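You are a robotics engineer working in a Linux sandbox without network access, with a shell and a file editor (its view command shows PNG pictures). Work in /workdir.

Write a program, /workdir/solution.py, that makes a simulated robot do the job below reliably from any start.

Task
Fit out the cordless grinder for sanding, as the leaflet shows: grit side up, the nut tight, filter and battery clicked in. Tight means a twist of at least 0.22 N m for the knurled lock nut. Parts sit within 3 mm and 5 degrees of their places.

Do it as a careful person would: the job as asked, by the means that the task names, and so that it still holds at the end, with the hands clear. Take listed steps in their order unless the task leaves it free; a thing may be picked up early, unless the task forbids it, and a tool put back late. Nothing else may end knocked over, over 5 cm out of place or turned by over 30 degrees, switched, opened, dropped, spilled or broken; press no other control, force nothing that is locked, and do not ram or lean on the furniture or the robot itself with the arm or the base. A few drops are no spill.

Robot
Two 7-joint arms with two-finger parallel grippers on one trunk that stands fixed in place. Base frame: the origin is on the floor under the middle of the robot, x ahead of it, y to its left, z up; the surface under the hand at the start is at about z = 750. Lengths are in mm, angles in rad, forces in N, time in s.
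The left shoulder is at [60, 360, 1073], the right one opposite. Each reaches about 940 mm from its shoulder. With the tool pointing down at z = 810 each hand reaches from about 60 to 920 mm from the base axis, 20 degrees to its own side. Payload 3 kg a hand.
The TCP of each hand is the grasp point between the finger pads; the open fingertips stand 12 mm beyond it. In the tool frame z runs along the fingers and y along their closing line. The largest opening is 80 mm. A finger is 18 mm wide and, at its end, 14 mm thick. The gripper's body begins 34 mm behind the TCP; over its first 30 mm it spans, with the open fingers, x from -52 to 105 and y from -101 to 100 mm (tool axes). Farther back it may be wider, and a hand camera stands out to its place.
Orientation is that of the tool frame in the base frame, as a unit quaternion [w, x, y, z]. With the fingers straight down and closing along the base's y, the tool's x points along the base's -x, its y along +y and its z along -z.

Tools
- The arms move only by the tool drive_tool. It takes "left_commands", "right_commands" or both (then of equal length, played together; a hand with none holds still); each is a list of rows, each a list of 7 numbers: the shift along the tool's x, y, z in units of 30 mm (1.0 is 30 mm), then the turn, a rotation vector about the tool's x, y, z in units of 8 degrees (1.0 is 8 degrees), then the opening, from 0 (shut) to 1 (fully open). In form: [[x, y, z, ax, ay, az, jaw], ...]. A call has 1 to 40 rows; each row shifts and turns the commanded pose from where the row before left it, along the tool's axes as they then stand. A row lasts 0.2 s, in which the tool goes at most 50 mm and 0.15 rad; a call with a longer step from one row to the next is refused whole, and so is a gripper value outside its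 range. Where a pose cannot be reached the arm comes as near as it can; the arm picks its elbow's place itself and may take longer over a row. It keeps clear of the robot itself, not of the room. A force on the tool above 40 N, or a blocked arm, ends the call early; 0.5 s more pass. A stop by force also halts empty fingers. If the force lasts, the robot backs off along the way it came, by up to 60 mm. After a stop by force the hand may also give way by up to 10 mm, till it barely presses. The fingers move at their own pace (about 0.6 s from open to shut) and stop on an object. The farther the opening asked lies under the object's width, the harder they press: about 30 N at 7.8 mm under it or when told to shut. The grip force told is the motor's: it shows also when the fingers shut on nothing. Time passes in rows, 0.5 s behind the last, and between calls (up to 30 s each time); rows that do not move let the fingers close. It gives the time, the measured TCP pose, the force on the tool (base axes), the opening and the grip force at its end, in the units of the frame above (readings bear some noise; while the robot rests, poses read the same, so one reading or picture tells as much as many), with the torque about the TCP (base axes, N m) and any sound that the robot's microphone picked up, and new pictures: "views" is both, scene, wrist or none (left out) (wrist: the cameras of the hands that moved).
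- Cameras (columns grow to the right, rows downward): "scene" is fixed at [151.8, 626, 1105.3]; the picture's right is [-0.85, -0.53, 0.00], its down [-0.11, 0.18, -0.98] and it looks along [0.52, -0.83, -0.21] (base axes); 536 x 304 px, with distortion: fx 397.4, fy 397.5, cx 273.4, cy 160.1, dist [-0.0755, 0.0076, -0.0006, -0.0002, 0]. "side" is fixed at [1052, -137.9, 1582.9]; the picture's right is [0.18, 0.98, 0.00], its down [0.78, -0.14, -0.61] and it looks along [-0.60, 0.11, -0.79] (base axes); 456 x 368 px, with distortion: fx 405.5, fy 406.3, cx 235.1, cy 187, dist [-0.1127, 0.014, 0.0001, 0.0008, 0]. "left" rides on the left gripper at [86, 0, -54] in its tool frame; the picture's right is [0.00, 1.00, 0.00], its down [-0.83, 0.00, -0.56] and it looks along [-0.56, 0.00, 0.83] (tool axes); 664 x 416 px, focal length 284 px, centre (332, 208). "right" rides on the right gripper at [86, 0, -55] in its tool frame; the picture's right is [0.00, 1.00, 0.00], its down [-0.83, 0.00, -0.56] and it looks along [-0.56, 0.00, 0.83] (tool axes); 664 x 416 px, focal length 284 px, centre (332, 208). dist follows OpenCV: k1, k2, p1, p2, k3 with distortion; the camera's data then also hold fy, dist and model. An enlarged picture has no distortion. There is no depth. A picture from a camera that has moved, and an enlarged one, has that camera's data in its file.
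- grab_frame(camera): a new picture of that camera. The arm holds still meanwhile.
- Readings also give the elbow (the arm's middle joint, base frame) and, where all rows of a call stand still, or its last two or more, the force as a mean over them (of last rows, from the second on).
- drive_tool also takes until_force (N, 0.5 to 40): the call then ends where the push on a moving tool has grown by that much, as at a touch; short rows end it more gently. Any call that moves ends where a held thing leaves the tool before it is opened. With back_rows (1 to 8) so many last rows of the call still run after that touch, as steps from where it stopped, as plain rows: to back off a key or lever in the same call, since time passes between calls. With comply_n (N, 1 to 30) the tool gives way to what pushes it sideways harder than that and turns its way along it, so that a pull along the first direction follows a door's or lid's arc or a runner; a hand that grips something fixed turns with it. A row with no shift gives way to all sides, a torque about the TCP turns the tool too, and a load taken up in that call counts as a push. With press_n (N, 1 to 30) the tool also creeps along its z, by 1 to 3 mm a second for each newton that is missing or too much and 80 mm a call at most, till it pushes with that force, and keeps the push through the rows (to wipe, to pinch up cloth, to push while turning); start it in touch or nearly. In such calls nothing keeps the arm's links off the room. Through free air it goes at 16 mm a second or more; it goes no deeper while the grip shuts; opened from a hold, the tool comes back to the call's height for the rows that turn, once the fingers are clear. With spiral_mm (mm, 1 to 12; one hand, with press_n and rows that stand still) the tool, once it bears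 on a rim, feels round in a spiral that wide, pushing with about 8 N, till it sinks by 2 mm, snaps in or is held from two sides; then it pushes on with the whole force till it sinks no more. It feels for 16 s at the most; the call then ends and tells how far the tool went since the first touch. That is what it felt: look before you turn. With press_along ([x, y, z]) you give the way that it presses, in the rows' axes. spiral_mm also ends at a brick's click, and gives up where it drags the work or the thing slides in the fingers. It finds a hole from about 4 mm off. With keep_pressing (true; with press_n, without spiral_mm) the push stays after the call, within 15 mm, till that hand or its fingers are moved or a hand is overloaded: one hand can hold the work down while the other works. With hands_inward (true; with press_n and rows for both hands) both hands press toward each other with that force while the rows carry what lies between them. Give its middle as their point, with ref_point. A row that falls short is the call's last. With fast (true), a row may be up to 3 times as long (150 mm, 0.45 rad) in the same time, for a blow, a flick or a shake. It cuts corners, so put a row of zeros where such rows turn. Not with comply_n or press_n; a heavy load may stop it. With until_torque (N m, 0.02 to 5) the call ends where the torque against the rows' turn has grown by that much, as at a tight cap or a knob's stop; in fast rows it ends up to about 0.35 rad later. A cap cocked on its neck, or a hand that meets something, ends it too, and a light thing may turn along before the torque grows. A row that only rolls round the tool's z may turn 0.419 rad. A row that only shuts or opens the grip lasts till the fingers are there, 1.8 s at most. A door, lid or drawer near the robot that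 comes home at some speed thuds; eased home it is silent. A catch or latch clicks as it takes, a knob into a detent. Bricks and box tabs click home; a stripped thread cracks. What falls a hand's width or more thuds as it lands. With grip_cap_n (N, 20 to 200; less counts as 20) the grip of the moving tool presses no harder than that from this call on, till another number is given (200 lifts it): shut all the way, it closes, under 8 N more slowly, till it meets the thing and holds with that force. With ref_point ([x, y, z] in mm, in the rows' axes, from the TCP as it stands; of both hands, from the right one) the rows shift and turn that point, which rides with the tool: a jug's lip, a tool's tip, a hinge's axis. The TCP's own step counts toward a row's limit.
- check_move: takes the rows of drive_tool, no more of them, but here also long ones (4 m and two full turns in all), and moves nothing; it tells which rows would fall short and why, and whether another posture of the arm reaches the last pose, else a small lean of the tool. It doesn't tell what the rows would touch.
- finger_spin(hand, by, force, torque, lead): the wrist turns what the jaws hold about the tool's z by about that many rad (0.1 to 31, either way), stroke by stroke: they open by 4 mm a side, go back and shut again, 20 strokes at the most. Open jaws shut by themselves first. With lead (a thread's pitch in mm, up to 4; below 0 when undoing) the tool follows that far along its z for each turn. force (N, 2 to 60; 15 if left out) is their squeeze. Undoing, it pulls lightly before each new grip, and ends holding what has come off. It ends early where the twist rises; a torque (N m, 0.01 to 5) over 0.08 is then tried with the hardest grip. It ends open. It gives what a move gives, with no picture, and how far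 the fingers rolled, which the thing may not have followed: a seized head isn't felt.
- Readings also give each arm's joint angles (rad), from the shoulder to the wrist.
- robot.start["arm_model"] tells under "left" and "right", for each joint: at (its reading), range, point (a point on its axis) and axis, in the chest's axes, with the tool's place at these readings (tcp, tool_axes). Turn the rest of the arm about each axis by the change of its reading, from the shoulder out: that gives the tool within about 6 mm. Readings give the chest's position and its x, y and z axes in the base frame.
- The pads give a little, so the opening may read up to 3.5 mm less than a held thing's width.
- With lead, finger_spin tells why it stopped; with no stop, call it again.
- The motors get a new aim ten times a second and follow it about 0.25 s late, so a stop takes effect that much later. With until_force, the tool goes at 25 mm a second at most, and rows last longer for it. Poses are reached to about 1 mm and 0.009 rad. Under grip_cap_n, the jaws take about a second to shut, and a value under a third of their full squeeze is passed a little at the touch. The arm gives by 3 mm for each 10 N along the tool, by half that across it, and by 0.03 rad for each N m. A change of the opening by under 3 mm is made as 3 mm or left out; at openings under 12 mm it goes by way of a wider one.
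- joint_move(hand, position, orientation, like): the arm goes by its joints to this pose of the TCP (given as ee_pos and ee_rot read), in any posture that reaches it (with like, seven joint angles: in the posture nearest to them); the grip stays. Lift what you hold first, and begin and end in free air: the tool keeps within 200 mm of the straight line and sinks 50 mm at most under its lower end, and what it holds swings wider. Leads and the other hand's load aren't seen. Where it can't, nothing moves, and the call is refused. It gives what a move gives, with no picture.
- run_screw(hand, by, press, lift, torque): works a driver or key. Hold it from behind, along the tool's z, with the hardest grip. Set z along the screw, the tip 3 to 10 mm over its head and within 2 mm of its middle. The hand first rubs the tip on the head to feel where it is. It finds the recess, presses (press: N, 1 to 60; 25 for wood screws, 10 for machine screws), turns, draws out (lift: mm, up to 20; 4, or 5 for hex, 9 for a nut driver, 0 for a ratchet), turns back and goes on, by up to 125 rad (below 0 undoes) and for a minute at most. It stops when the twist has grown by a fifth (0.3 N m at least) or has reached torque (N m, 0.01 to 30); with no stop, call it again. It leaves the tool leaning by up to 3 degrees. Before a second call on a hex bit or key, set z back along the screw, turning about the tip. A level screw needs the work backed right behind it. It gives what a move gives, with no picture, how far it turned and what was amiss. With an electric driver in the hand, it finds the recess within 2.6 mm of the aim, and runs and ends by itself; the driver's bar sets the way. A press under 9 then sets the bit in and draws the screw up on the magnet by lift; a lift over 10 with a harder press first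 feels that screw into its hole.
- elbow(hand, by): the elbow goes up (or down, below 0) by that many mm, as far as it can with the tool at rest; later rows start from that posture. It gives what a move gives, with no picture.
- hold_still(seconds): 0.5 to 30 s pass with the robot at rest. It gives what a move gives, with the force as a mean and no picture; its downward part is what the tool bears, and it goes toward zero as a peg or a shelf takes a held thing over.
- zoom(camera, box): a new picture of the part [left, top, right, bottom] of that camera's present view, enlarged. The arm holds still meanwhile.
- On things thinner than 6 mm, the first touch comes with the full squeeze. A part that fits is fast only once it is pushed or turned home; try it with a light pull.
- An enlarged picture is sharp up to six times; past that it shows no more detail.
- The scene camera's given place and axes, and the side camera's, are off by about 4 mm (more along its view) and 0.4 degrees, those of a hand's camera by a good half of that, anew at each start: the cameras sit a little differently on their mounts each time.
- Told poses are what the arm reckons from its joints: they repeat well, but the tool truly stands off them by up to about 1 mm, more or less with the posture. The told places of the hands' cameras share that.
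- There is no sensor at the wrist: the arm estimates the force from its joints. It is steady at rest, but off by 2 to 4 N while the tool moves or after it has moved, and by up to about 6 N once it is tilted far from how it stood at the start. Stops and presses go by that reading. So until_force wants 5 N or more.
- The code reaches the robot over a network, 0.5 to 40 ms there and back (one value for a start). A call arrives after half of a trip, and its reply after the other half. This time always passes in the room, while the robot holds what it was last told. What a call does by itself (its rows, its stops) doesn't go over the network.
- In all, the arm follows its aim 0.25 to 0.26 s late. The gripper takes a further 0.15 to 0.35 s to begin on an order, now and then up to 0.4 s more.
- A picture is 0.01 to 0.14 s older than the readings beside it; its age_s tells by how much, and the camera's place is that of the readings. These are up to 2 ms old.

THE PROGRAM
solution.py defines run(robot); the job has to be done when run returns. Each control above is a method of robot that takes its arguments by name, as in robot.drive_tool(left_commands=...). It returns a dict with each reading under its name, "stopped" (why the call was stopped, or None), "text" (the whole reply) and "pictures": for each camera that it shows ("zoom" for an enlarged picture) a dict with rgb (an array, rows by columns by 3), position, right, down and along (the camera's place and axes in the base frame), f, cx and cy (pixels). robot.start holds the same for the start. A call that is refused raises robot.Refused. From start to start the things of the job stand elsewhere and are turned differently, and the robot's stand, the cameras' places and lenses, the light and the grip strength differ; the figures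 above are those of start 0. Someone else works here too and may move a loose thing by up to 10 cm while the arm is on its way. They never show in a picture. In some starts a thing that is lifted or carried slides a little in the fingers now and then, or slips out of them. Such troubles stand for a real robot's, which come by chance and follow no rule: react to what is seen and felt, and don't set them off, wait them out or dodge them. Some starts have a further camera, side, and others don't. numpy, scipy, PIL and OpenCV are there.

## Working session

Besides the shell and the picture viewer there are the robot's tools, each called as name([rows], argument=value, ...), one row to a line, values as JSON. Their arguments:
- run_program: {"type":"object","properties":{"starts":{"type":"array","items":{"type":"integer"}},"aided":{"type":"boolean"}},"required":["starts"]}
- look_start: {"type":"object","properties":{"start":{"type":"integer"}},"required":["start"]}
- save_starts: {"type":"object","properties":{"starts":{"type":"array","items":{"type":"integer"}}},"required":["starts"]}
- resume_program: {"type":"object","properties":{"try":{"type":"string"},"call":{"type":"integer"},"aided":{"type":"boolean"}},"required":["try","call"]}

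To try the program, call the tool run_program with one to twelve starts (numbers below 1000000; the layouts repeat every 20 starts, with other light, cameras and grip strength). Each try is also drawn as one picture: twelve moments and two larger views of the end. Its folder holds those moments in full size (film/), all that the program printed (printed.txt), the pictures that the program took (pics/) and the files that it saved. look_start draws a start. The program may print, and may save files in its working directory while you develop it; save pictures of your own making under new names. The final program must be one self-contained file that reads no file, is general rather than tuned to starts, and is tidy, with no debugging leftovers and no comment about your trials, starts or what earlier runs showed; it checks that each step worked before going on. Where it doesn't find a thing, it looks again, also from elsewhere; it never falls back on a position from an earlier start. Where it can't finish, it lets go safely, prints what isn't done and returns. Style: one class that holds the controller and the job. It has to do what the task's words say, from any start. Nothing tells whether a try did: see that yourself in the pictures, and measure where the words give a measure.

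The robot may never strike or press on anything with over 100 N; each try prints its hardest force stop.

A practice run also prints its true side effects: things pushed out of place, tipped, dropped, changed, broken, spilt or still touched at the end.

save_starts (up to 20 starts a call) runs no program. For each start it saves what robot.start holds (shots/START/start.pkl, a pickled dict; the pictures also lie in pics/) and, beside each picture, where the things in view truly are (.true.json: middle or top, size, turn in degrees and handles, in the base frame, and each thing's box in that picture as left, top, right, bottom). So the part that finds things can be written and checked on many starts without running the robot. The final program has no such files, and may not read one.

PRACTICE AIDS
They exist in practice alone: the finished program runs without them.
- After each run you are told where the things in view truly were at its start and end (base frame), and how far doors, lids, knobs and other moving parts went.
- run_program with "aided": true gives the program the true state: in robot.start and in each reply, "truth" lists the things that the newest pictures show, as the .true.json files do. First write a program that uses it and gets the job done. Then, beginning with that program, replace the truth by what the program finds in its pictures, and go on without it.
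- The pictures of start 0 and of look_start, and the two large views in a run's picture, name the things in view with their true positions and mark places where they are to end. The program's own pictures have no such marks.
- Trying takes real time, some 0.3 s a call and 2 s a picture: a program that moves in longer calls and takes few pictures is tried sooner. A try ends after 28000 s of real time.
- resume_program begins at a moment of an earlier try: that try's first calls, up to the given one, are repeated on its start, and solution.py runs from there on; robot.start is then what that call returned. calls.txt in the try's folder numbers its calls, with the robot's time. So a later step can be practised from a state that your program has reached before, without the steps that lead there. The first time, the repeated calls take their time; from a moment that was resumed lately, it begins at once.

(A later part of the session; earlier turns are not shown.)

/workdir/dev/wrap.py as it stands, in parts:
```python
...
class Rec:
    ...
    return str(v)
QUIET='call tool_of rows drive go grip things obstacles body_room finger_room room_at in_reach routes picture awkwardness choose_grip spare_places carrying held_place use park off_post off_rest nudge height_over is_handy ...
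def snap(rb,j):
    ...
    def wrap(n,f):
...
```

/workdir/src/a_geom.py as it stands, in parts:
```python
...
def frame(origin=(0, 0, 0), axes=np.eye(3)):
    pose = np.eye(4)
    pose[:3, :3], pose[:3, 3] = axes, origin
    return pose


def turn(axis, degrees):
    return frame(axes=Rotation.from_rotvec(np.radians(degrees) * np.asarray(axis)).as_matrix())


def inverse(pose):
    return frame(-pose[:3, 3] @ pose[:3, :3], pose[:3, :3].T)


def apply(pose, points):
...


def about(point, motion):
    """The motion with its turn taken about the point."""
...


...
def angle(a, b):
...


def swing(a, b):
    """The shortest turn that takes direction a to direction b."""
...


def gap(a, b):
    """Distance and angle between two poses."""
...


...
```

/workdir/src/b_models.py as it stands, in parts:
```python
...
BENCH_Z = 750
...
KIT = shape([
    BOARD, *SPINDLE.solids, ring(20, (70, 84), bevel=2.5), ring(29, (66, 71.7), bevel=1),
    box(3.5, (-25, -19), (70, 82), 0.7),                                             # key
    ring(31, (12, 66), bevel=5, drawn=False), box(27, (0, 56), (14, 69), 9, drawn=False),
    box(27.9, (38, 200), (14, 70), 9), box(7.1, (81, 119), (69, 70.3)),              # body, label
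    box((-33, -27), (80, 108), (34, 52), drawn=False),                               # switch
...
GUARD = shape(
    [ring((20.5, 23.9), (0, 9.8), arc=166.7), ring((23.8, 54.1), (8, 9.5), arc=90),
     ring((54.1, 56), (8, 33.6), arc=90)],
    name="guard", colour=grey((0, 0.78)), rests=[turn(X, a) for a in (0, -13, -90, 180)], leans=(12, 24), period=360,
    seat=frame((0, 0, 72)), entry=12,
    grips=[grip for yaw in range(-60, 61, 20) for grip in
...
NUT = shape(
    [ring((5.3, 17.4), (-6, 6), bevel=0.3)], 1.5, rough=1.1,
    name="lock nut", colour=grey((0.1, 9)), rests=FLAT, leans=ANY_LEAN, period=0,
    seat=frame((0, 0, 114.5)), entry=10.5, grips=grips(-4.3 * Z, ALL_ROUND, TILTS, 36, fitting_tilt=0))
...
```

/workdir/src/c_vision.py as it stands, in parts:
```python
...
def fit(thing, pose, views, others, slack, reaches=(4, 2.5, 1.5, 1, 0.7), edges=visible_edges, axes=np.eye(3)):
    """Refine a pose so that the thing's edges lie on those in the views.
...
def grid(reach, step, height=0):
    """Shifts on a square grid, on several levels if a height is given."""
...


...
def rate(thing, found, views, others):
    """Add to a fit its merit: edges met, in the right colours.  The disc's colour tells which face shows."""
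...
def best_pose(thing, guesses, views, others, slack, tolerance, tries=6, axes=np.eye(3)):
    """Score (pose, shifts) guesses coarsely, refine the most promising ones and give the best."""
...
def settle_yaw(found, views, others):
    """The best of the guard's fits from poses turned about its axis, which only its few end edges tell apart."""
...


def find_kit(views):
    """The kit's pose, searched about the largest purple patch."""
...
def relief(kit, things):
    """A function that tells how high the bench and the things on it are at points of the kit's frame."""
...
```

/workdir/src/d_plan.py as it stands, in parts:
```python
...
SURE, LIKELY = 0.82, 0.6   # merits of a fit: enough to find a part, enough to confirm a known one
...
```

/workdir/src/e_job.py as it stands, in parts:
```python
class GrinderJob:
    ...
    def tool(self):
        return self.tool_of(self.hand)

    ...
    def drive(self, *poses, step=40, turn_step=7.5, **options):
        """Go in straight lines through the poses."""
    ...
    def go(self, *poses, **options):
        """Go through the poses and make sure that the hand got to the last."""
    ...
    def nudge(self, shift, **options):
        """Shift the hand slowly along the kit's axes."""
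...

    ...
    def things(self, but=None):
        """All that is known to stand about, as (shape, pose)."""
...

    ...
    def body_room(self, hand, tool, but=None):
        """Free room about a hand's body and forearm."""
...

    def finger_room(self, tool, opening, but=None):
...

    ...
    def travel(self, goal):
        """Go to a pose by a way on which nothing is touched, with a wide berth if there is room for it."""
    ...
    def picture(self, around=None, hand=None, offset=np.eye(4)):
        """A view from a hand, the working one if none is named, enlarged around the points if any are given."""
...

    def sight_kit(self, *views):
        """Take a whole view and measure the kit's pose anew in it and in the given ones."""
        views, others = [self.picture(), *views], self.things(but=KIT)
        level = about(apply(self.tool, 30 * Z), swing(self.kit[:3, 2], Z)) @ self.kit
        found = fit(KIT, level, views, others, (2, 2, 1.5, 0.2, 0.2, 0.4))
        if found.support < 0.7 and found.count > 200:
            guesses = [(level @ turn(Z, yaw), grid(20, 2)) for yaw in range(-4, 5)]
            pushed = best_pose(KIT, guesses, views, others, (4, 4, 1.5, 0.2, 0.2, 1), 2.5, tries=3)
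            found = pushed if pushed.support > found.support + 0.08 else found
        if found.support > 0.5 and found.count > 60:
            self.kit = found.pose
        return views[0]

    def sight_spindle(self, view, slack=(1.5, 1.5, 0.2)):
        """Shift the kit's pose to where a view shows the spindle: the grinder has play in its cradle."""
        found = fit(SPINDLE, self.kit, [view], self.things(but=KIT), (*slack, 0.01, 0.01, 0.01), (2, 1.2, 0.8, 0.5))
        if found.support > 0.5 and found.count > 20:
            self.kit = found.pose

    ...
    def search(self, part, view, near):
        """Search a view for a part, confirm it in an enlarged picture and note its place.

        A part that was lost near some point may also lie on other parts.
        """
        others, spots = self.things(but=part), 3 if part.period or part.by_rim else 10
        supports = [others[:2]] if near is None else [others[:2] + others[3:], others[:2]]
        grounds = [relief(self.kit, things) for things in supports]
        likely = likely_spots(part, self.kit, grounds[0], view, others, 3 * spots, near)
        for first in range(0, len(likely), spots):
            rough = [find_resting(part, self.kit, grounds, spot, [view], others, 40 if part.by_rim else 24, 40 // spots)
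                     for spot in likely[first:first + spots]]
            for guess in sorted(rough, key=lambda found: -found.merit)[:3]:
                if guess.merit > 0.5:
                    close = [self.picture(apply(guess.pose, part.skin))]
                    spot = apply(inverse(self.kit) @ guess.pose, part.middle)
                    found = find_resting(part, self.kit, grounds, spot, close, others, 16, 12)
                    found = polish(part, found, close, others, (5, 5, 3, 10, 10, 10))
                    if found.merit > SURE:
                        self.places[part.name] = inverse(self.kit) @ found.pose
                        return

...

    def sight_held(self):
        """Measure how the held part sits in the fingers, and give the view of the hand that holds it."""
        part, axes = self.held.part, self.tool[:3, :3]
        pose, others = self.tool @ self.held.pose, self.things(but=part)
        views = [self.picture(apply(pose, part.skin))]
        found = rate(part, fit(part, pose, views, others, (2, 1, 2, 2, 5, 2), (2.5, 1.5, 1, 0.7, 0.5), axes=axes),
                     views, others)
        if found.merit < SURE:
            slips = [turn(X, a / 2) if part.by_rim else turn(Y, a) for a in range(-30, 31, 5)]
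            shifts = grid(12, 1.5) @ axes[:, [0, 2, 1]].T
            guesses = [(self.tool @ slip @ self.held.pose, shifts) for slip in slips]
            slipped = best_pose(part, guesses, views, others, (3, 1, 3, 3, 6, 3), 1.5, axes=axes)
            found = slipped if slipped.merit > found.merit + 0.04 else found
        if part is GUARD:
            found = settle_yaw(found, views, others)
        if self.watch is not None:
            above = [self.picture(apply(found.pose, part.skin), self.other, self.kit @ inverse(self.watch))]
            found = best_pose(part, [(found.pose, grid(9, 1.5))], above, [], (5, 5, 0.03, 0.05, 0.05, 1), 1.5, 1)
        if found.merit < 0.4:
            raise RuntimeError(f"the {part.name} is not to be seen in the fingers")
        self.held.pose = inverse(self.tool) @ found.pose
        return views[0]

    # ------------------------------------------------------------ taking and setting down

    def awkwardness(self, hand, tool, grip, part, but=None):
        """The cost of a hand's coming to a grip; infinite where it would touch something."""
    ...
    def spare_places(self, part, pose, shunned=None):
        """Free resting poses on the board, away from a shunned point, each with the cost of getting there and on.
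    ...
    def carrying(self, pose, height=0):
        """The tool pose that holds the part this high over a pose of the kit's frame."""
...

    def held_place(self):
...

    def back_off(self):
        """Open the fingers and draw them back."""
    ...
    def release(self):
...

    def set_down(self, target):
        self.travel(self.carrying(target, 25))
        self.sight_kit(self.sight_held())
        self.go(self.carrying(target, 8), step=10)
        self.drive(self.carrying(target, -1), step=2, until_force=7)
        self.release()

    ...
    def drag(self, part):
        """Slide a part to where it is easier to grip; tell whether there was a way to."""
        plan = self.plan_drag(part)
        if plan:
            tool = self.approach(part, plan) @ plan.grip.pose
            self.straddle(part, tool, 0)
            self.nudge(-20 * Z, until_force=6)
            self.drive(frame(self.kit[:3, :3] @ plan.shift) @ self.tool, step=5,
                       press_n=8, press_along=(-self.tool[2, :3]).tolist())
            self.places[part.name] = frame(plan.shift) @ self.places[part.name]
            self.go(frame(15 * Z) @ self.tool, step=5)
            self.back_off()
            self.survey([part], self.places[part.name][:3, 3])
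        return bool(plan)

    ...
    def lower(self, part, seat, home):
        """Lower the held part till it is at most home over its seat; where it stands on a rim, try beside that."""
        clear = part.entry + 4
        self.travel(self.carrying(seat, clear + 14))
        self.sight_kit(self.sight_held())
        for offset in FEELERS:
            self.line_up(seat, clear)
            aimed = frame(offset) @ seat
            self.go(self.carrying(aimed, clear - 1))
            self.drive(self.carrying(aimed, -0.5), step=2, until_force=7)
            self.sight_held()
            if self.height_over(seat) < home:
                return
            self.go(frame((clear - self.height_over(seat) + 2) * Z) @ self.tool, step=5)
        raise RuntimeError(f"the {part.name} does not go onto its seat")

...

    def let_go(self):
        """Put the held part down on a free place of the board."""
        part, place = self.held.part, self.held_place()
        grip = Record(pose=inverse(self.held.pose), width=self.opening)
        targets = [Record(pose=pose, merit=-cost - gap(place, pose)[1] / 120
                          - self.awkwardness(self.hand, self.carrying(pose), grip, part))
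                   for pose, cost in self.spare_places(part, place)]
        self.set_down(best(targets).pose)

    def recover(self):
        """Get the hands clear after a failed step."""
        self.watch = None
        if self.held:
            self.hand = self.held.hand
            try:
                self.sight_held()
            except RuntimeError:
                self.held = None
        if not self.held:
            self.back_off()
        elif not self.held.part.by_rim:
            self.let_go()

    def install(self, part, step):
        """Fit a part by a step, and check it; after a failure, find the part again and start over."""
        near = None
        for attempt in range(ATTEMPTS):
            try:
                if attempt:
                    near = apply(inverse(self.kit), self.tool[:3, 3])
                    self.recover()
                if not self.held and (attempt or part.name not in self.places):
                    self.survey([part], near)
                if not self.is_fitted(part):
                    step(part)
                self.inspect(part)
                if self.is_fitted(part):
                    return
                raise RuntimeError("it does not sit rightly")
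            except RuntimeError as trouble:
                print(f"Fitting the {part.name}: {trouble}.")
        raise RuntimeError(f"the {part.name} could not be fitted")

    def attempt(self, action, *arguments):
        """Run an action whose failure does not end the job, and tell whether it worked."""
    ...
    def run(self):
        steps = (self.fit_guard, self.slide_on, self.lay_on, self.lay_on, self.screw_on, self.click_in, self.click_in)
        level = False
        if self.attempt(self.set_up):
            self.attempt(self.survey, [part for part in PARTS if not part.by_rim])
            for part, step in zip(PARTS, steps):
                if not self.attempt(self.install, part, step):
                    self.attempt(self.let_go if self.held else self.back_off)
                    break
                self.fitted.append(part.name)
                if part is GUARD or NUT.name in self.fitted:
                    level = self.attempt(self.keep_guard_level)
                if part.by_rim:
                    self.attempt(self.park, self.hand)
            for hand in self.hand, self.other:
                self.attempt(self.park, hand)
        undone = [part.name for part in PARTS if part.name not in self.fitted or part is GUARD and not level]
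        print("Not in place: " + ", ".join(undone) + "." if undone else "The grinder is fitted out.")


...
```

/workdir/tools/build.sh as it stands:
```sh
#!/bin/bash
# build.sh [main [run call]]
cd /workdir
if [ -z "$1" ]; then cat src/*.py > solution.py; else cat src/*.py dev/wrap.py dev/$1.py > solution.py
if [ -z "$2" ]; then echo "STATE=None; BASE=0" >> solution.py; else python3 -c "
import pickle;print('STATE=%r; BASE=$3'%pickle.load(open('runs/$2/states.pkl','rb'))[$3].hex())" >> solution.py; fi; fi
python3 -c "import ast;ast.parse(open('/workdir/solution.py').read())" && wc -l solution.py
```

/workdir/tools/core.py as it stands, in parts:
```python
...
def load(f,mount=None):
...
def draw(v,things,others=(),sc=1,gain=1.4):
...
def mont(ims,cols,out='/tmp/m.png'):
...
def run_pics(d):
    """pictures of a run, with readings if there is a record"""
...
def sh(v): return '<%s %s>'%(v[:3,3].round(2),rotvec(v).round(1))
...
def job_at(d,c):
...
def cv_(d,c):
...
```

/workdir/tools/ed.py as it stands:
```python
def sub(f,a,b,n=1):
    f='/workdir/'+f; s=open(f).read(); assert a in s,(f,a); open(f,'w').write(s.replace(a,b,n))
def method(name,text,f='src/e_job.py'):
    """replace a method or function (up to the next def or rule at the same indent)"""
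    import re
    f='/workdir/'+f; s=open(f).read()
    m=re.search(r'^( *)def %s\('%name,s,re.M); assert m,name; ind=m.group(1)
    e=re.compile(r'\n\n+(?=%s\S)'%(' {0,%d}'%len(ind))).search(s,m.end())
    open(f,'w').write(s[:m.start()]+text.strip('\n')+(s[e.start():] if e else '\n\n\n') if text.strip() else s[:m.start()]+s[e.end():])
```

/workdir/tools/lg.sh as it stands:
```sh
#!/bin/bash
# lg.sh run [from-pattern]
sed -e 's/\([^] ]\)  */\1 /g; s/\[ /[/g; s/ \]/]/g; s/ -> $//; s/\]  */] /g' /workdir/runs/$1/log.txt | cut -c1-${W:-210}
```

View /tmp/m.png

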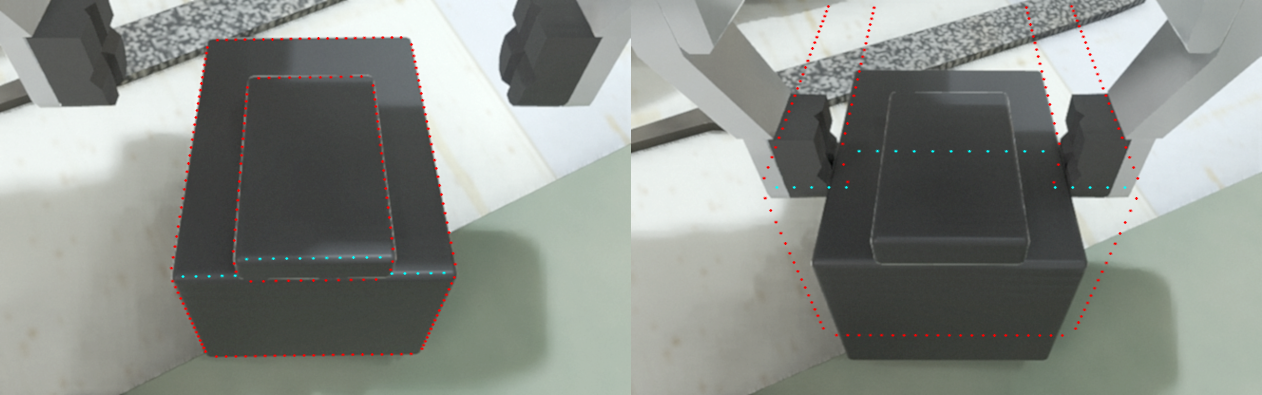

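```bash
cd /workdir && python3 - <<'EOF'
exec(open('/workdir/tools/core.py').read())
st,log=pickle.load(open('runs/034_start1/rec.pkl','rb'))
for c in (374,375,376,379,380): r=log[c-1][2]; print(c,r['clock'],r['left_opening'],r['left_grasp_force'],r['left_force'])
EOF
W=170 tools/lg.sh 034_start4 | grep "search" | head -12; W=170 tools/lg.sh 034_start4 | sed -n '/^\[309\] blocks/,$p' | grep -v "take_stock\|is_fitted\| approach\| take \|plan_\|move_aside" | head -34
```

```text
374 742.2 70.0 0.1 [0.0, 0.3, 2.4]
375 744.0 56.0 39.4 [-0.4, 0.3, 2.3]
376 746.4 55.7 38.4 [-2.6, 1.8, 2.0]
379 748.1 55.7 39.7 [-0.6, 0.0, -2.0]
380 755.6 55.7 38.9 [0.9, 0.9, -0.6]
[13] search guard view None -> <[105.5 310.2 -0.8] [-0.4 0. -0.]> (21s)
[14] search battery view None -> <[-10. 431.8 1.4] [-70. 68.9 -68.8]> (26s)
[15] search filter view None -> None (7s)
[15] search lock nut view None -> <[188. 21.5 70.3] [14. 5.5 3.4]> (27s)
[20] search flange view None -> <[-66. 156.6 4.4] [0.1 -0.1 -1.]> (7s)
[28] search filter view None -> <[105.3 -103.9 -2.6] [0.2 0.3 0.2]> (10s)
[282] search filter view [105.07 -105.49 -2.04] -> <[33. -201.2 -2.] [-0.5 -0.3 16.2]> (14s)
[283] search lock nut view [-10.51 -178.21 78.18] -> None (50s)
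[295] search lock nut view [-10.51 -178.21 78.18] -> None (49s)
[308] search lock nut view [-10.51 -178.21 78.18] -> <[-75.4 -216. 0.2] [-79.5 3.3 -4.]> (11s)
[339] search filter view [29.55 -199.12 -1.56] -> <[21.7 -160. -1.6] [-0.2 0. 6.7]> (16s)
[363] search battery view [-6.89 433.01 2.76] -> None (61s)
[309] blocks filter lock nut -> False
[309] drag lock nut !! no free way for the right hand
[309] travel <[530.1 -397.4 851.1] [-0.3 180. -0.1]> -> 2 calls j [0.3 0.2 -0.3 2.5 0.1 0.5 -0.2] e [203. -348. 1366.]
[311] sight_kit -> moved [0. 0. 0.] kit <[604.8 -181.2 768.] [-0.1 -0. 0.2]> s0.32 n185
[312] sight lock nut <[-75.4 -216. 0.2] [-79.5 3.3 -4.]> -> <[-77. -215. -0.2] [-89.7 4.9 -2.9]> m0.66 n120
[313] travel <[531.4 -381.9 849.3] [0.1 -177.2 15.7]> -> 2 calls j [0.4 0.2 -0.4 2.5 -0.2 0.5 0.2] e [206. -331. 1364.]
[315] sight_kit -> moved [0. 0. 0.] kit <[604.8 -181.2 768.] [-0.1 -0. 0.2]> s0.19 n72
[316] sight lock nut <[-77. -215. -0.2] [-89.7 4.9 -2.9]> -> <[-70.5 -216.2 -0.1] [-95.7 5.3 -2.8]> m0.66 n120
[317] travel <[538.7 -374.7 847.4] [-0. -175.6 25.]> -> 2 calls j [0.5 0.3 -0.5 2.4 -0.3 0.6 0.3] e [213. -318. 1358.]
[319] sight_kit -> moved [0. 0. 0.] kit <[604.8 -181.2 768.] [-0.1 -0. 0.2]> s0.26 n55
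[320] sight lock nut <[-70.5 -216.2 -0.1] [-95.7 5.3 -2.8]> -> <[-68.9 -216. 0.9] [-101.2 6.3 -2.1]> m0.71 n119
[321] straddle lock nut <[539.1 -383.6 804.] [-0.1 -173. 33.]> 0 -> (4s)
[322] * right [-67.6 -193. 79.] F [1. 0.4 -0.7] o 0.0 
[323] * right {'until_force': 9} [-65.8 -201.8 35.6] F [0.7 -0.4 -1.5] o 0.0 
[324] * right {'until_force': 6} [-67.3 -201.5 18.] F [0.7 0.4 -0.8] o 0.0 
[325] * right {'press_n': 8, 'press_along': [-0.06518334816651834, 0.3652343476565234, 0.9286307136928632]} [-52.8 -150.3 16.6] F [-3.3 -10.9 6.9] o 0.0 
[326] * right [-53.6 -148.8 26.3] F [-1.1 -6.4 -6.3] o 0.0 
[327] * right [-53.3 -150. 29.4] F [-0.6 -3.4 -12.7] o 0.0 
[327] back_off -> (26s)
[328] * right [-53.3 -149.9 28.] F [-0.2 0.1 0.] o 14.1 
[329] * right [-51.9 -136.5 65.9] F [-2.8 -5.2 -25.8] o 14.1 
[330] * right [-49.7 -130.2 69.3] F [-2.6 -3. -27.3] o 14.1 
[330] survey [lock nut] [-53.52 -160.02 0.9] !! no free way for the right hand
[330] look_at [-53.52 -160.02 0.] !! no free way for the right hand
[330] travel <[528.8 -341.4 1007.1] [-0. -161. -0.]> !! no free way for the right hand
[330] recover -> (98s)
[330] back_off -> (98s)
[331] * right [-49.8 -130.9 69.2] F [-3.8 -3.7 -26.] o 27.9 
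[332] * right [-46.8 -116.9 111.1] F [-1. -3.6 -27.6] o 27.9 
[333] * right [-46.6 -113. 111.2] F [-3.3 -4.6 -26.4] o 27.9 
[333] survey [lock nut] [-49.69 -130.18 69.27] -> (29s)
[333] look_at [-49.69 -130.18 0.] -> view (11s)
[333] travel <[532.6 -311.6 1007.] [-0. -161. -0.]> -> 3 calls j [0.5 0.1 -0.4 2.1 0. 1.3 0.1] e [156. -346. 1385.] (9s)
[335] * right [-69.9 -135.2 247.6] F [0.4 -0.1 -1.1] o 27.9 {'heard': 'thud'} 
```

```bash
cd /workdir && python3 - <<'EOF'
import re,glob,collections
import numpy as np
A=[]
for f in glob.glob('runs/03[1-4]*/log.txt'):
    if '034_start4' in f: continue
    for m in re.finditer(r'\[(\d+)\] +sight_kit.* s([\d.]+) n(\d+)',open(f).read()): A.append((float(m[2]),int(m[3]),f.split('/')[1],m[1]))
print(len(A),np.percentile([a[0] for a in A],[0,1,5,25,50]),np.percentile([a[1] for a in A],[0,1,5,25,50]))
print(sorted(A)[:22])
EOF
python3 - <<'EOF'
exec(open('/workdir/tools/core.py').read())
d='runs/034_start4'; ims=[]
for c in (17,309):
    q=[q for q in run_pics(d) if q.call<=c and q.zoom][-1]; j=job_at(d,c); v=cv_(d,q.call); ims.append(draw(v,[(NUT,j.kit@j.places['lock nut'])],sc=.8))
mont(ims,2)
EOF
```

```text
597 [0.46   0.6596 0.72   0.79   0.82  ] [ 38.    53.92  76.8  260.   558.  ]
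[(0.46, 261, '031_start9', '38'), (0.64, 65, '034_start1', '90'), (0.64, 110, '031_start5', '36'), (0.65, 56, '031_start1', '35'), (0.65, 67, '031_start9', '226'), (0.65, 167, '032_start16', '170'), (0.66, 101, '033_start9', '61'), (0.67, 127, '032_start11', '140'), (0.67, 673, '032_start15', '144'), (0.67, 700, '032_start15', '223'), (0.67, 714, '031_start1', '47'), (0.68, 73, '032_start5', '63'), (0.68, 107, '032_start8', '75'), (0.69, 74, '033_start1', '92'), (0.69, 110, '032_start5', '36'), (0.69, 115, '031_start7', '220'), (0.69, 663, '032_start15', '148'), (0.69, 702, '032_start15', '206'), (0.69, 732, '032_start15', '156'), (0.7, 79, '031_start9', '209'), (0.7, 704, '032_start15', '177'), (0.7, 715, '032_start15', '210')]Traceback (most recent call last):
  File "<stdin>", line 4, in <module>
KeyError: 'lock nut'
```

View /tmp/m.png

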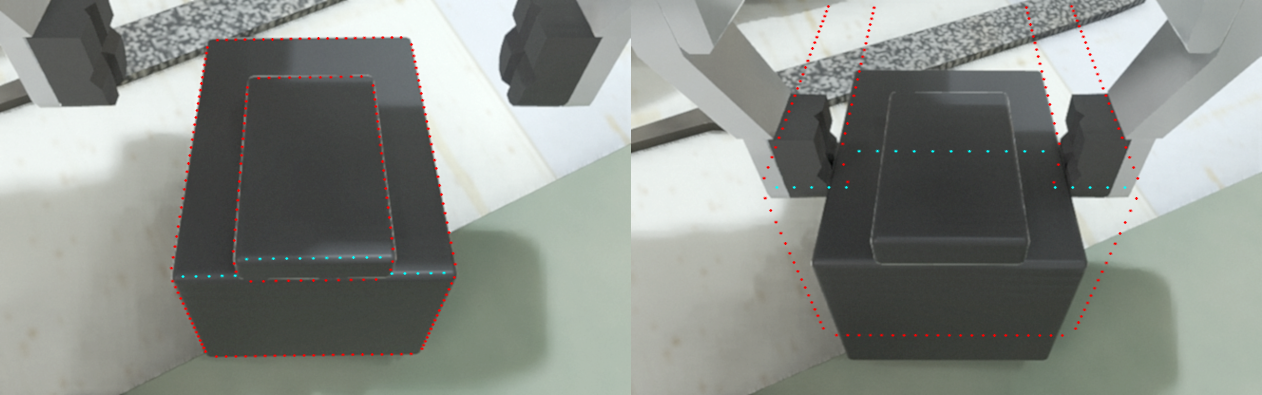

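```bash
cd /workdir && python3 - <<'EOF'
exec(open('/workdir/tools/core.py').read())
d='runs/034_start4'; ims=[]
for c,c2 in ((16,30),(309,310)):
    q=[q for q in run_pics(d) if q.call<=c and q.zoom][-1]; j=job_at(d,c2); v=cv_(d,q.call); ims.append(draw(v,[(NUT,job_at(d,c).kit@j.places['lock nut'])],sc=.8))
mont(ims,2)
EOF
W=170 tools/lg.sh 034_start4 | sed -n '/^\[274\]/,$p' | grep "sight_kit" | head -5; W=170 tools/lg.sh 031_start9 | grep -B2 -A3 "^\[38\] sight_kit"
```

```text
[279] sight_kit -> moved [0. 0. 0.] kit <[604.8 -181.2 768.] [-0.1 -0. 0.2]> s0.35 n372
[294] sight_kit -> moved [0. 0. 0.] kit <[604.8 -181.2 768.] [-0.1 -0. 0.2]> s0.47 n611
[306] sight_kit -> moved [0. 0. 0.] kit <[604.8 -181.2 768.] [-0.1 -0. 0.2]> s0.40 n451
[311] sight_kit -> moved [0. 0. 0.] kit <[604.8 -181.2 768.] [-0.1 -0. 0.2]> s0.32 n185
[315] sight_kit -> moved [0. 0. 0.] kit <[604.8 -181.2 768.] [-0.1 -0. 0.2]> s0.19 n72
[34] travel <[400. -550. 1150.] [0. 180. 0.]> -> 2 calls j [-0.1 -0.6 -0.3 2.4 -0.2 1.3 -0.3] e [-47. -377. 1381.]
[36] travel <[701.5 297.4 837.4] [-126.7 -127.7 0.5]> -> 2 calls j [0.1 0.6 0. 1.8 -0. 0.7 -1.5] e [305. 341. 1288.]
[38] sight_kit -> moved [-1.4 -0.41 -0.35] kit <[602.7 -79.8 766.2] [0. -0. -0.2]> s0.46 n261
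[39] sight guard <[41. 376.5 -0.6] [-0.2 0.1 -89.6]> -> <[41.3 375.6 0.1] [-0.2 0.2 -89.6]> m0.93 n430
[41] * left [97. 379.7 72.5] F [-2.1 -2.3 0.6] o 17.3 
[42] * left {'until_force': 9} [96.7 375.9 26.4] F [-1.6 -0.9 1.1] o 17.3 
```

View /tmp/m.png

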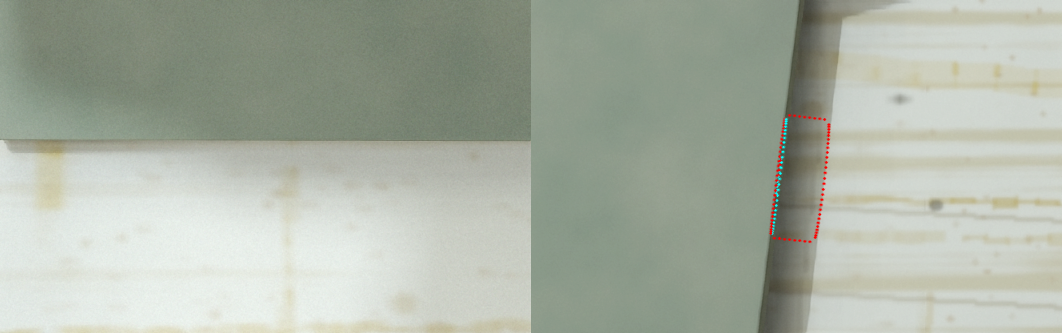

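```bash
cd /workdir && cat > tools/merits.py <<'EOF'
import re,glob,collections,sys
import numpy as np
A=collections.defaultdict(list)
for f in glob.glob('/workdir/runs/%s*/log.txt'%sys.argv[1]):
    if '034_' in f: continue
    cur=None
    for l in open(f):
        m=re.search(r'(?:take|take_by_rim) ([a-z ]+) \{',l)
        if m: cur=m[1]
        m=re.search(r'\[(\d+)\] +sight_held.* m([\d.]+)',l)
        if m: A['held '+str(cur)].append((float(m[2]),f.split('/')[3][1:].replace('_start','/')+':'+m[1]))
        m=re.search(r'\[(\d+)\] +sight ([a-z ]+) <.* m([\d.]+)',l)
        if m: A['sight '+m[2]].append((float(m[3]),f.split('/')[3][1:].replace('_start','/')+':'+m[1]))
for k,v in sorted(A.items()): print(k,len(v),np.percentile([a[0] for a in v],[5,25,50]).round(2),' '.join('%.2f@%s'%a for a in sorted(v)[:5]))
EOF
python3 tools/merits.py '03[1-4]'
```

```text
held backing pad 71 [0.65 0.83 0.85] 0.63@31/1:105 0.63@32/8:132 0.64@32/13:106 0.65@31/7:106 0.65@32/19:107
held battery 4 [0.96 0.97 0.99] 0.96@31/3:337 0.97@31/3:330 1.01@31/3:327 1.02@31/3:333
held fibre disc 50 [0.71 0.86 0.91] 0.67@32/13:194 0.67@32/13:197 0.71@32/13:180 0.71@32/13:190 0.81@31/10:175
held filter 22 [0.93 0.95 0.96] 0.92@31/1:355 0.93@31/1:350 0.94@32/12:202 0.94@32/13:217 0.94@32/15:195
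held flange 145 [0.94 0.96 0.97] 0.92@32/8:111 0.93@31/4:107 0.93@32/17:85 0.93@33/1:109 0.93@33/9:79
held guard 166 [0.83 0.86 0.93] 0.55@31/1:41 0.56@32/5:42 0.56@33/14:42 0.59@33/5:44 0.69@32/12:42
held lock nut 16 [0.85 0.91 0.92] 0.83@31/10:206 0.86@31/1:246 0.88@31/10:225 0.91@31/1:253 0.91@31/1:256
sight backing pad 47 [0.92 0.94 0.94] 0.89@32/15:118 0.91@33/1:48 0.92@31/6:115 0.92@31/9:95 0.93@32/17:94
sight battery 4 [0.87 0.92 0.94] 0.86@33/1:50 0.94@33/12:45 0.94@33/14:157 1.03@31/3:322
sight fibre disc 54 [0.87 0.91 0.93] 0.60@31/1:208 0.73@31/1:203 0.86@33/17:11 0.87@31/10:11 0.87@32/17:11
sight filter 21 [0.95 0.96 0.96] 0.82@31/1:204 0.95@32/13:212 0.95@32/16:92 0.95@32/22:100 0.95@32/22:117
sight flange 55 [0.95 0.96 0.96] 0.02@32/16:64 0.04@32/16:70 0.94@32/18:29 0.95@32/19:68 0.95@33/14:155
sight guard 38 [0.83 0.92 0.94] 0.36@33/12:44 0.45@33/12:38 0.90@33/10:39 0.91@31/10:37 0.91@31/1:36
sight lock nut 14 [0.77 0.86 0.91] 0.72@33/9:24 0.80@32/22:116 0.85@32/16:91 0.86@32/22:99 0.87@32/22:79
```

```bash
cd /workdir && cat > /tmp/e.py <<'EOF'
exec(open('/workdir/tools/ed.py').read())
J='src/e_job.py'
method('sight_kit','''
    def sight_kit(self, *views):
        """Take a whole view and measure the kit's pose anew in it and in the given ones."""
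        views, others = [self.picture(), *views], self.things(but=KIT)
        level = about(apply(self.tool, 30 * Z), swing(self.kit[:3, 2], Z)) @ self.kit
        found = fit(KIT, level, views, others, (2, 2, 1.5, 0.2, 0.2, 0.4))
        if found.support < 0.7 and found.count > 200:
            guesses = [(level @ turn(Z, yaw), grid(20, 2)) for yaw in range(-4, 5)]
            pushed = best_pose(KIT, guesses, views, others, (4, 4, 1.5, 0.2, 0.2, 1), 2.5, tries=3)
            if max(found.support, pushed.support) < 0.55:
                pushed = find_kit(views[:1])
            found = pushed if pushed.merit > max(found.support + 0.08, 0.55) else found
        if found.count > 150 and found.support < 0.38:
            raise RuntimeError("the grinder is no longer where it was")
        if found.count > 60 and found.support > 0.5:
            self.kit = found.pose
        return views[0]
''')
sub(J,'''        supports = [others[:2]] if near is None else [others[:2] + others[3:], others[:2]]
        grounds = [relief(self.kit, things) for things in supports]
''','''        parts = [(thing, pose) for thing, pose in others if hasattr(thing, "seat") and near is not None]
        grounds = [relief(self.kit, [(KIT, self.kit), *more]) for more in (parts, [])]
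''')
sub(J,'''                    if found.merit > SURE:
                        self.places''','''                    edge_on = not part.period and 70 < angle(view.eye - found.pose[:3, 3], found.pose[:3, 2]) < 110
                    if found.merit > SURE and not edge_on:
                        self.places''')
method('sight_held','''
    def sight_held(self):
        """Measure how the held part sits in the fingers, and give the view of the hand that holds it."""
        part, axes = self.held.part, self.tool[:3, :3]
        pose, others = self.tool @ self.held.pose, self.things(but=part)
        views = [self.picture(apply(pose, part.skin))]
        found = rate(part, fit(part, pose, views, others, (2, 1, 2, 2, 5, 2), (2.5, 1.5, 1, 0.7, 0.5), axes=axes),
                     views, others)
        for doubt, reach, step, sweep in (SURE, 12, 1.5, 30), (0.55 if part.by_rim else 0.75, 39, 3, 90):
            if found.merit < doubt:
                views = views if reach < 20 else [self.picture()]
                slips = [turn(X, a / 2) if part.by_rim else turn(Y, a) for a in range(-sweep, sweep + 1, 5)]
                shifts = grid(reach, step) @ axes[:, [0, 2, 1]].T
                guesses = [(self.tool @ slip @ self.held.pose, shifts) for slip in slips]
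                slipped = best_pose(part, guesses, views, others, (3, 1, 3, 3, 6, 3), step, axes=axes)
                found = slipped if slipped.merit > found.merit + 0.04 else found
            if part is GUARD:
                found = settle_yaw(found, views, others)
        if self.watch is not None:
            above = [self.picture(apply(found.pose, part.skin), self.other, self.kit @ inverse(self.watch))]
            found = best_pose(part, [(found.pose, grid(9, 1.5))], above, [], (5, 5, 0.03, 0.05, 0.05, 1), 1.5, 1)
        if found.merit < (0.4 if part.by_rim else LIKELY):
            raise RuntimeError(f"the {part.name} is not to be seen in the fingers")
        self.held.pose = inverse(self.tool) @ found.pose
        return views[0]
''')
method('line_up','')
method('set_down','''
    def line_up(self, pose, height):
        """Hold the part just over a pose of the kit's frame, as measured in one view of both."""
        for _ in range(3):
            if self.body_room(self.hand, self.carrying(pose)) < 0:
                raise RuntimeError(f"the {self.held.part.name} has shifted too far in the fingers")
            self.go(self.carrying(pose, height), step=5, turn_step=3, until_force=15)
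            self.sight_kit(self.sight_held())
            if max(gap(self.tool, self.carrying(pose, height))) < 1:
                return

    def set_down(self, target):
        self.travel(self.carrying(target, 40))
        self.sight_held()
        self.line_up(target, 8)
        self.drive(self.carrying(target, -1), step=2, until_force=7)
        self.release()
''')
sub(J,'self.travel(self.carrying(seat, clear + 14))','self.travel(self.carrying(seat, clear + (14 if part.period == 0 else 28)))')
sub(J,'''            self.nudge(-20 * Z, until_force=6)
''','''            if not self.nudge(-18 * Z, until_force=6)["stopped"]:
                raise RuntimeError(f"the fingers do not feel the {part.name}")
''')
method('let_go','''
    def let_go(self):
        """Put the held part down on a free place of the board or, failing that, on whatever is below it."""
        part, place = self.held.part, self.held_place()
        grip = Record(pose=inverse(self.held.pose), width=self.opening)
        targets = [Record(pose=pose, cost=cost + gap(place, pose)[1] / 120
                          + self.awkwardness(self.hand, self.carrying(pose, 3), grip, part))
                   for pose, cost in self.spare_places(part, place)]
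        for target in sorted(targets, key=lambda target: target.cost)[:3]:
            if self.held and target.cost < np.inf:
                self.attempt(self.set_down, target.pose)
        if self.held:
            self.drive(frame((BENCH_Z + 15 - self.tool[2, 3]) * Z) @ self.tool, step=4, until_force=7)
            self.release()
''')
method('recover','''
    def recover(self):
        """Get the hands clear after a failed step; the pad or the disc stays in hand, being hard to take again."""
        self.watch = None
        if self.held:
            self.hand = self.held.hand
            if not (self.attempt(self.sight_held) and self.held.part.by_rim) and self.held:
                self.let_go()
        else:
            self.back_off()
''')
EOF
python3 /tmp/e.py; python3 - <<'EOF'
exec(open('/workdir/tools/core.py').read())
d='runs/034_start1'
j=job_at(d,376); v=cv_(d,377); j.picture=lambda *a:v; t=time.time(); j.sight_held(); print(sh(j.held.pose),time.time()-t)
d='runs/034_start4'
for c in (280,295,307):
    j=job_at(d,c-1); v=cv_(d,c); j.picture=lambda *a:v; t=time.time()
    try: j.sight_kit(); print(sh(j.kit),time.time()-t)
    except RuntimeError as e: print(e)
EOF
```

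```text
<[-6.23 -0.03 27.68] [ 69.3 -68.8 -69.5]> 0.7904117107391357
<[ 563.8  -188.06  767.99] [ 0.   0.  -4.8]> 1.4681196212768555
<[ 563.96 -188.23  768.  ] [ 0.   0.  -4.7]> 1.5442049503326416
the grinder is no longer where it was
```

```bash
cd /workdir && cat > /tmp/e.py <<'EOF'
exec(open('/workdir/tools/ed.py').read())
method('recover','''
    def recover(self):
        """Get the hands clear after a failed step; the pad or the disc stays in hand, being hard to take again."""
        self.watch = None
        for self.hand in self.other, self.hand:
            if not self.loaded and self.finger_room(self.tool, self.opening) < 20:
                self.attempt(self.back_off)
        if self.held:
            self.hand, part = self.held.hand, self.held.part
            if not (self.attempt(self.sight_held) and part.by_rim) and self.held:
                self.let_go()
''')
sub('src/e_job.py','''                    self.attempt(self.let_go if self.held else self.back_off)
''','''                    self.attempt(self.recover, False)
''')
sub('src/e_job.py','''    def recover(self):
        """Get the hands clear after a failed step; the pad or the disc stays in hand, being hard to take again."""''','''    def recover(self, keep):
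        """Get the hands clear after a failed step, and put down what is held unless it is to be kept."""''')
sub('src/e_job.py','''            self.hand, part = self.held.hand, self.held.part
            if not (self.attempt(self.sight_held) and part.by_rim) and self.held:''','''            self.hand = self.held.hand
            if not (self.attempt(self.sight_held) and keep) and self.held:''')
sub('src/e_job.py','self.recover()','self.recover(keep=part.by_rim)')
sub('dev/wrap.py',"QUIET='call","QUIET='attempt call")
EOF
python3 /tmp/e.py; tools/build.sh m_all
```

```text
1826 solution.py
```

run_program(starts=[1,4,10,14], aided=true)

```text
start 1: the program ran to its end; ended at 1025 s after 581 calls; force stops 1, the hardest at 40 N; side effects: none; picture: runs/035_start1/film.png
truly, at the start (base frame, mm): disc guard middle [688.0, 264.0, 770.0], turned 152.0 degrees; brass inner flange middle [449.0, -310.0, 754.0], turned 130.0 degrees; rubber backing pad middle [715.0, 0.0, 803.0], turned -90.0 degrees; red fibre disc middle [715.0, -135.0, 805.0], turned -90.0 degrees; knurled lock nut middle [692.0, -223.0, 774.0], turned 76.0 degrees; orange dust filter middle [710.0, -285.0, 793.0], turned -90.0 degrees; battery pack middle [572.0, 237.0, 787.0], turned 90.0 degrees; glue spreader middle [575.0, 555.0, 1021.0], turned -65.0 degrees; cordless grinder middle [604.0, -71.0, 833.0], turned -90.0 degrees; used sanding disc middle [535.0, 405.0, 851.0], turned -90.0 degrees; grinder pad middle [535.0, 405.0, 844.0], turned to 0.0 degrees (shut 0.0, open 360.0); grinder kit board middle [720.0, -85.0, 785.0], turned -90.0 degrees; cut-off glue bottle middle [575.0, 555.0, 885.0], turned -90.0 degrees; angle grinder middle [656.0, 405.0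, 786.0], turned 180.0 degrees; flat file middle [605.0, 325.0, 752.0], turned 3.0 degrees; grinder switch middle [633.0, 439.0, 780.0], slid to 0.0 (shut 0.0, open 11.0)
truly, at the end (base frame, mm): disc guard middle [606.0, -163.0, 857.0], turned -90.0 degrees; brass inner flange middle [605.0, -181.0, 856.0], turned -80.0 degrees; rubber backing pad middle [606.0, -182.0, 868.0], turned 27.0 degrees; red fibre disc middle [606.0, -182.0, 876.0], turned 68.0 degrees; knurled lock nut middle [606.0, -181.0, 882.0], turned 66.0 degrees; orange dust filter middle [606.0, -31.0, 831.0], turned -90.0 degrees; battery pack middle [606.0, 44.0, 822.0], turned -90.0 degrees; glue spreader middle [575.0, 555.0, 1021.0], turned -65.0 degrees; used sanding disc middle [535.0, 405.0, 851.0], turned -90.0 degrees; grinder pad middle [535.0, 405.0, 844.0], turned to 0.0 degrees (shut 0.0, open 360.0); cut-off glue bottle middle [575.0, 555.0, 885.0], turned -90.0 degrees; laminate chip middle [475.0, 485.0, 751.0], turned -65.0 degrees; angle grinder middle [656.0, 405.0, 786.0], turned 180.0 degrees; grinder switch middle [633.0, 439.0, 780.0], slid to 0.0 (shut 0.0, open 11.0); laminate chip middle [390.0, -365.0, 751.0], turned -30.0 degrees
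truly, parts that move: grinder pad turns from 0 (shut) to 360 (open) degrees: 0 at the start, 0 to 0 on the way, 0 at the end; grinder switch slides from 0 (shut) to 11 (open) mm: 0 at the start, 0 to 0 on the way, 0 at the end; spindle lock button slides from 0 (shut) to 4 (open) mm: -0 at the start, -0 to -0 on the way, -0 at the end
Fitting the guard: the guard slipped out of the fingers.
Fitting the flange: the flange slipped out of the fingers.
Fitting the flange: the flange slipped out of the fingers.
Fitting the flange: the flange slipped out of the fingers.
Fitting the lock nut: the lock nut slipped out of the fingers.
Fitting the lock nut: the fingers met something on their way to the lock nut.
Fitting the lock nut: the lock nut slipped out of the fingers.
The grinder is fitted out.

start 4: the program ran to its end; ended at 743 s after 414 calls; force stops 1, the hardest at 40 N; side effects: none; picture: runs/035_start4/film.png
truly, at the start (base frame, mm): disc guard middle [710.0, 147.0, 785.0], turned -90.0 degrees; brass inner flange middle [539.0, -24.0, 772.0], turned 80.0 degrees; rubber backing pad middle [715.0, 0.0, 803.0], turned -90.0 degrees; red fibre disc middle [715.0, -135.0, 805.0], turned -90.0 degrees; knurled lock nut middle [676.0, -211.0, 774.0], turned 2.0 degrees; orange dust filter middle [710.0, -285.0, 793.0], turned -90.0 degrees; battery pack middle [595.0, 251.0, 774.0], turned 80.0 degrees; used sanding disc middle [535.0, 405.0, 851.0], turned -90.0 degrees; grinder pad middle [535.0, 405.0, 844.0], turned to 0.0 degrees (shut 0.0, open 360.0); flat file middle [605.0, 325.0, 752.0], turned 3.0 degrees; cordless grinder middle [604.0, -71.0, 833.0], turned -90.0 degrees; angle grinder middle [656.0, 405.0, 786.0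], turned 180.0 degrees; glue spreader middle [575.0, 555.0, 1021.0], turned -65.0 degrees; cut-off glue bottle middle [575.0, 555.0, 885.0], turned -90.0 degrees; grinder kit board middle [720.0, -85.0, 785.0], turned -90.0 degrees; grinder leaflet middle [866.0, -85.0, 901.0], turned -90.0 degrees
truly, at the end (base frame, mm): disc guard middle [606.0, -164.0, 857.0], turned -90.0 degrees; brass inner flange middle [606.0, -181.0, 856.0], turned 136.0 degrees; rubber backing pad middle [605.0, -183.0, 868.0], turned -107.0 degrees; red fibre disc middle [605.0, -181.0, 876.0], turned -48.0 degrees; knurled lock nut middle [606.0, -182.0, 882.0], turned -6.0 degrees; orange dust filter middle [605.0, -32.0, 831.0], turned -90.0 degrees; battery pack middle [595.0, 240.0, 774.0], turned -180.0 degrees; glue spreader middle [575.0, 555.0, 1021.0], turned -65.0 degrees; used sanding disc middle [535.0, 405.0, 851.0], turned -90.0 degrees; grinder pad middle [535.0, 405.0, 844.0], turned to 0.0 degrees (shut 0.0, open 360.0); cut-off glue bottle middle [575.0, 555.0, 885.0], turned -90.0 degrees; laminate chip middle [475.0, 485.0, 751.0], turned -65.0 degrees; angle grinder middle [656.0, 405.0, 786.0], turned 180.0 degrees; laminate chip middle [390.0, -365.0, 751.0], turned -30.0 degrees
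truly, parts that move: grinder pad turns from 0 (shut) to 360 (open) degrees: 0 at the start, 0 to 0 on the way, 0 at the end
Fitting the battery: there is no room to grip the battery.
Fitting the battery: there is no room to grip the battery.
Fitting the battery: there is no room to grip the battery.
Fitting the battery: there is no room to grip the battery.
Fitting the battery: there is no room to grip the battery.
Fitting the battery: there is no room to grip the battery.
Fitting the battery: there is no room to grip the battery.
Fitting the battery: there is no room to grip the battery.
Trouble: the battery could not be fitted.
Not in place: battery.

start 10: the program ran to its end; ended at 1021 s after 737 calls; force stops 1, the hardest at 56 N; side effects: none; picture: runs/035_start10/film.png
truly, at the start (base frame, mm): disc guard middle [760.0, 197.0, 785.0], turned -90.0 degrees; brass inner flange middle [507.0, -97.0, 754.0], turned 177.0 degrees; rubber backing pad middle [765.0, 50.0, 803.0], turned -90.0 degrees; red fibre disc middle [765.0, -85.0, 805.0], turned -90.0 degrees; knurled lock nut middle [620.0, -227.0, 774.0], turned -78.0 degrees; orange dust filter middle [760.0, -235.0, 793.0], turned -90.0 degrees; battery pack middle [634.0, 281.0, 788.0], turned 90.0 degrees; cordless grinder middle [654.0, -21.0, 833.0], turned -90.0 degrees; used sanding disc middle [585.0, 455.0, 851.0], turned -90.0 degrees; grinder pad middle [585.0, 455.0, 844.0], turned to 0.0 degrees (shut 0.0, open 360.0); laminate chip middle [440.0, -315.0, 751.0], turned -30.0 degrees; flat file middle [655.0, 375.0, 752.0], turned 3.0 degrees; glue spreader middle [625.0, 605.0, 1021.0], turned -65.0 degrees; angle grinder middle [706.0, 455.0, 786.0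], turned -180.0 degrees; grinder kit board middle [770.0, -35.0, 785.0], turned -90.0 degrees
truly, at the end (base frame, mm): disc guard middle [655.0, -111.0, 857.0], turned -90.0 degrees; brass inner flange middle [511.0, -95.0, 764.0], turned -180.0 degrees; rubber backing pad middle [765.0, 50.0, 803.0], turned -90.0 degrees; red fibre disc middle [765.0, -85.0, 805.0], turned -90.0 degrees; knurled lock nut middle [620.0, -227.0, 774.0], turned -78.0 degrees; orange dust filter middle [760.0, -235.0, 793.0], turned -90.0 degrees; battery pack middle [634.0, 281.0, 788.0], turned 90.0 degrees; glue spreader middle [625.0, 605.0, 1021.0], turned -65.0 degrees; used sanding disc middle [585.0, 455.0, 851.0], turned -90.0 degrees; grinder pad middle [585.0, 455.0, 844.0], turned to 0.0 degrees (shut 0.0, open 360.0); cut-off glue bottle middle [625.0, 605.0, 885.0], turned -90.0 degrees
truly, parts that move: grinder pad turns from 0 (shut) to 360 (open) degrees: 0 at the start, 0 to 0 on the way, 0 at the end
Fitting the flange: the flange slipped out of the fingers.
Fitting the flange: not found: flange.
Fitting the flange: not found: flange.
Fitting the flange: the flange is no longer where it was.
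Fitting the flange: not found: flange.
Fitting the flange: not found: flange.
Fitting the flange: the fingers did not get hold of the flange.
Fitting the flange: stopped in row 7 (right hand): the force on the tool passed its limit at 56 N (the readings are from after the stop); the commanded pose is now the measured one.
Trouble: the flange could not be fitted.
Not in place: flange, backing pad, fibre disc, lock nut, filter, battery.

start 14: the program ran to its end; ended at 678 s after 372 calls; force stops 0; side effects: none; picture: runs/035_start14/film.png
truly, at the start (base frame, mm): disc guard middle [672.0, 233.0, 785.0], turned 148.0 degrees; brass inner flange middle [489.0, -238.0, 772.0], turned 59.0 degrees; rubber backing pad middle [715.0, 50.0, 803.0], turned -90.0 degrees; red fibre disc middle [715.0, -85.0, 805.0], turned -90.0 degrees; knurled lock nut middle [633.0, -200.0, 774.0], turned 155.0 degrees; orange dust filter middle [710.0, -235.0, 792.0], turned -90.0 degrees; battery pack middle [565.0, 197.0, 806.0], turned -90.0 degrees; glue spreader middle [575.0, 605.0, 1021.0], turned -65.0 degrees; used sanding disc middle [535.0, 455.0, 851.0], turned -90.0 degrees; grinder pad middle [535.0, 455.0, 844.0], turned to 0.0 degrees (shut 0.0, open 360.0); cordless grinder middle [604.0, -21.0, 833.0], turned -90.0 degrees; cut-off glue bottle middle [575.0, 605.0, 885.0], turned -90.0 degrees; angle grinder middle [656.0, 455.0, 786.0], turned 180.0 degrees; flat file middle [605.0, 375.0, 752.0], turned 3.0 degrees; grinder switch middle [633.0, 489.0, 780.0], slid to 0.0 (shut 0.0, open 11.0); grinder kit board middle [720.0, -35.0, 785.0], turned -90.0 degrees
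truly, at the end (base frame, mm): disc guard middle [605.0, -111.0, 857.0], turned -90.0 degrees; brass inner flange middle [604.0, -129.0, 856.0], turned 39.0 degrees; rubber backing pad middle [606.0, -129.0, 868.0], turned 50.0 degrees; red fibre disc middle [604.0, -130.0, 876.0], turned 80.0 degrees; knurled lock nut middle [605.0, -129.0, 882.0], turned 133.0 degrees; orange dust filter middle [605.0, 21.0, 831.0], turned -90.0 degrees; battery pack middle [605.0, 96.0, 822.0], turned -91.0 degrees; glue spreader middle [575.0, 605.0, 1021.0], turned -65.0 degrees; used sanding disc middle [535.0, 455.0, 851.0], turned -90.0 degrees; grinder pad middle [535.0, 455.0, 844.0], turned to 0.0 degrees (shut 0.0, open 360.0); cut-off glue bottle middle [575.0, 605.0, 885.0], turned -90.0 degrees; laminate chip middle [475.0, 535.0, 751.0], turned -65.0 degrees; angle grinder middle [656.0, 455.0, 786.0], turned 180.0 degrees; grinder switch middle [633.0, 489.0, 780.0], slid to 0.0 (shut 0.0, open 11.0)
truly, parts that move: grinder pad turns from 0 (shut) to 360 (open) degrees: 0 at the start, 0 to 0 on the way, 0 at the end; grinder switch slides from 0 (shut) to 11 (open) mm: 0 at the start, 0 to 0 on the way, 0 at the end
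The grinder is fitted out.
```

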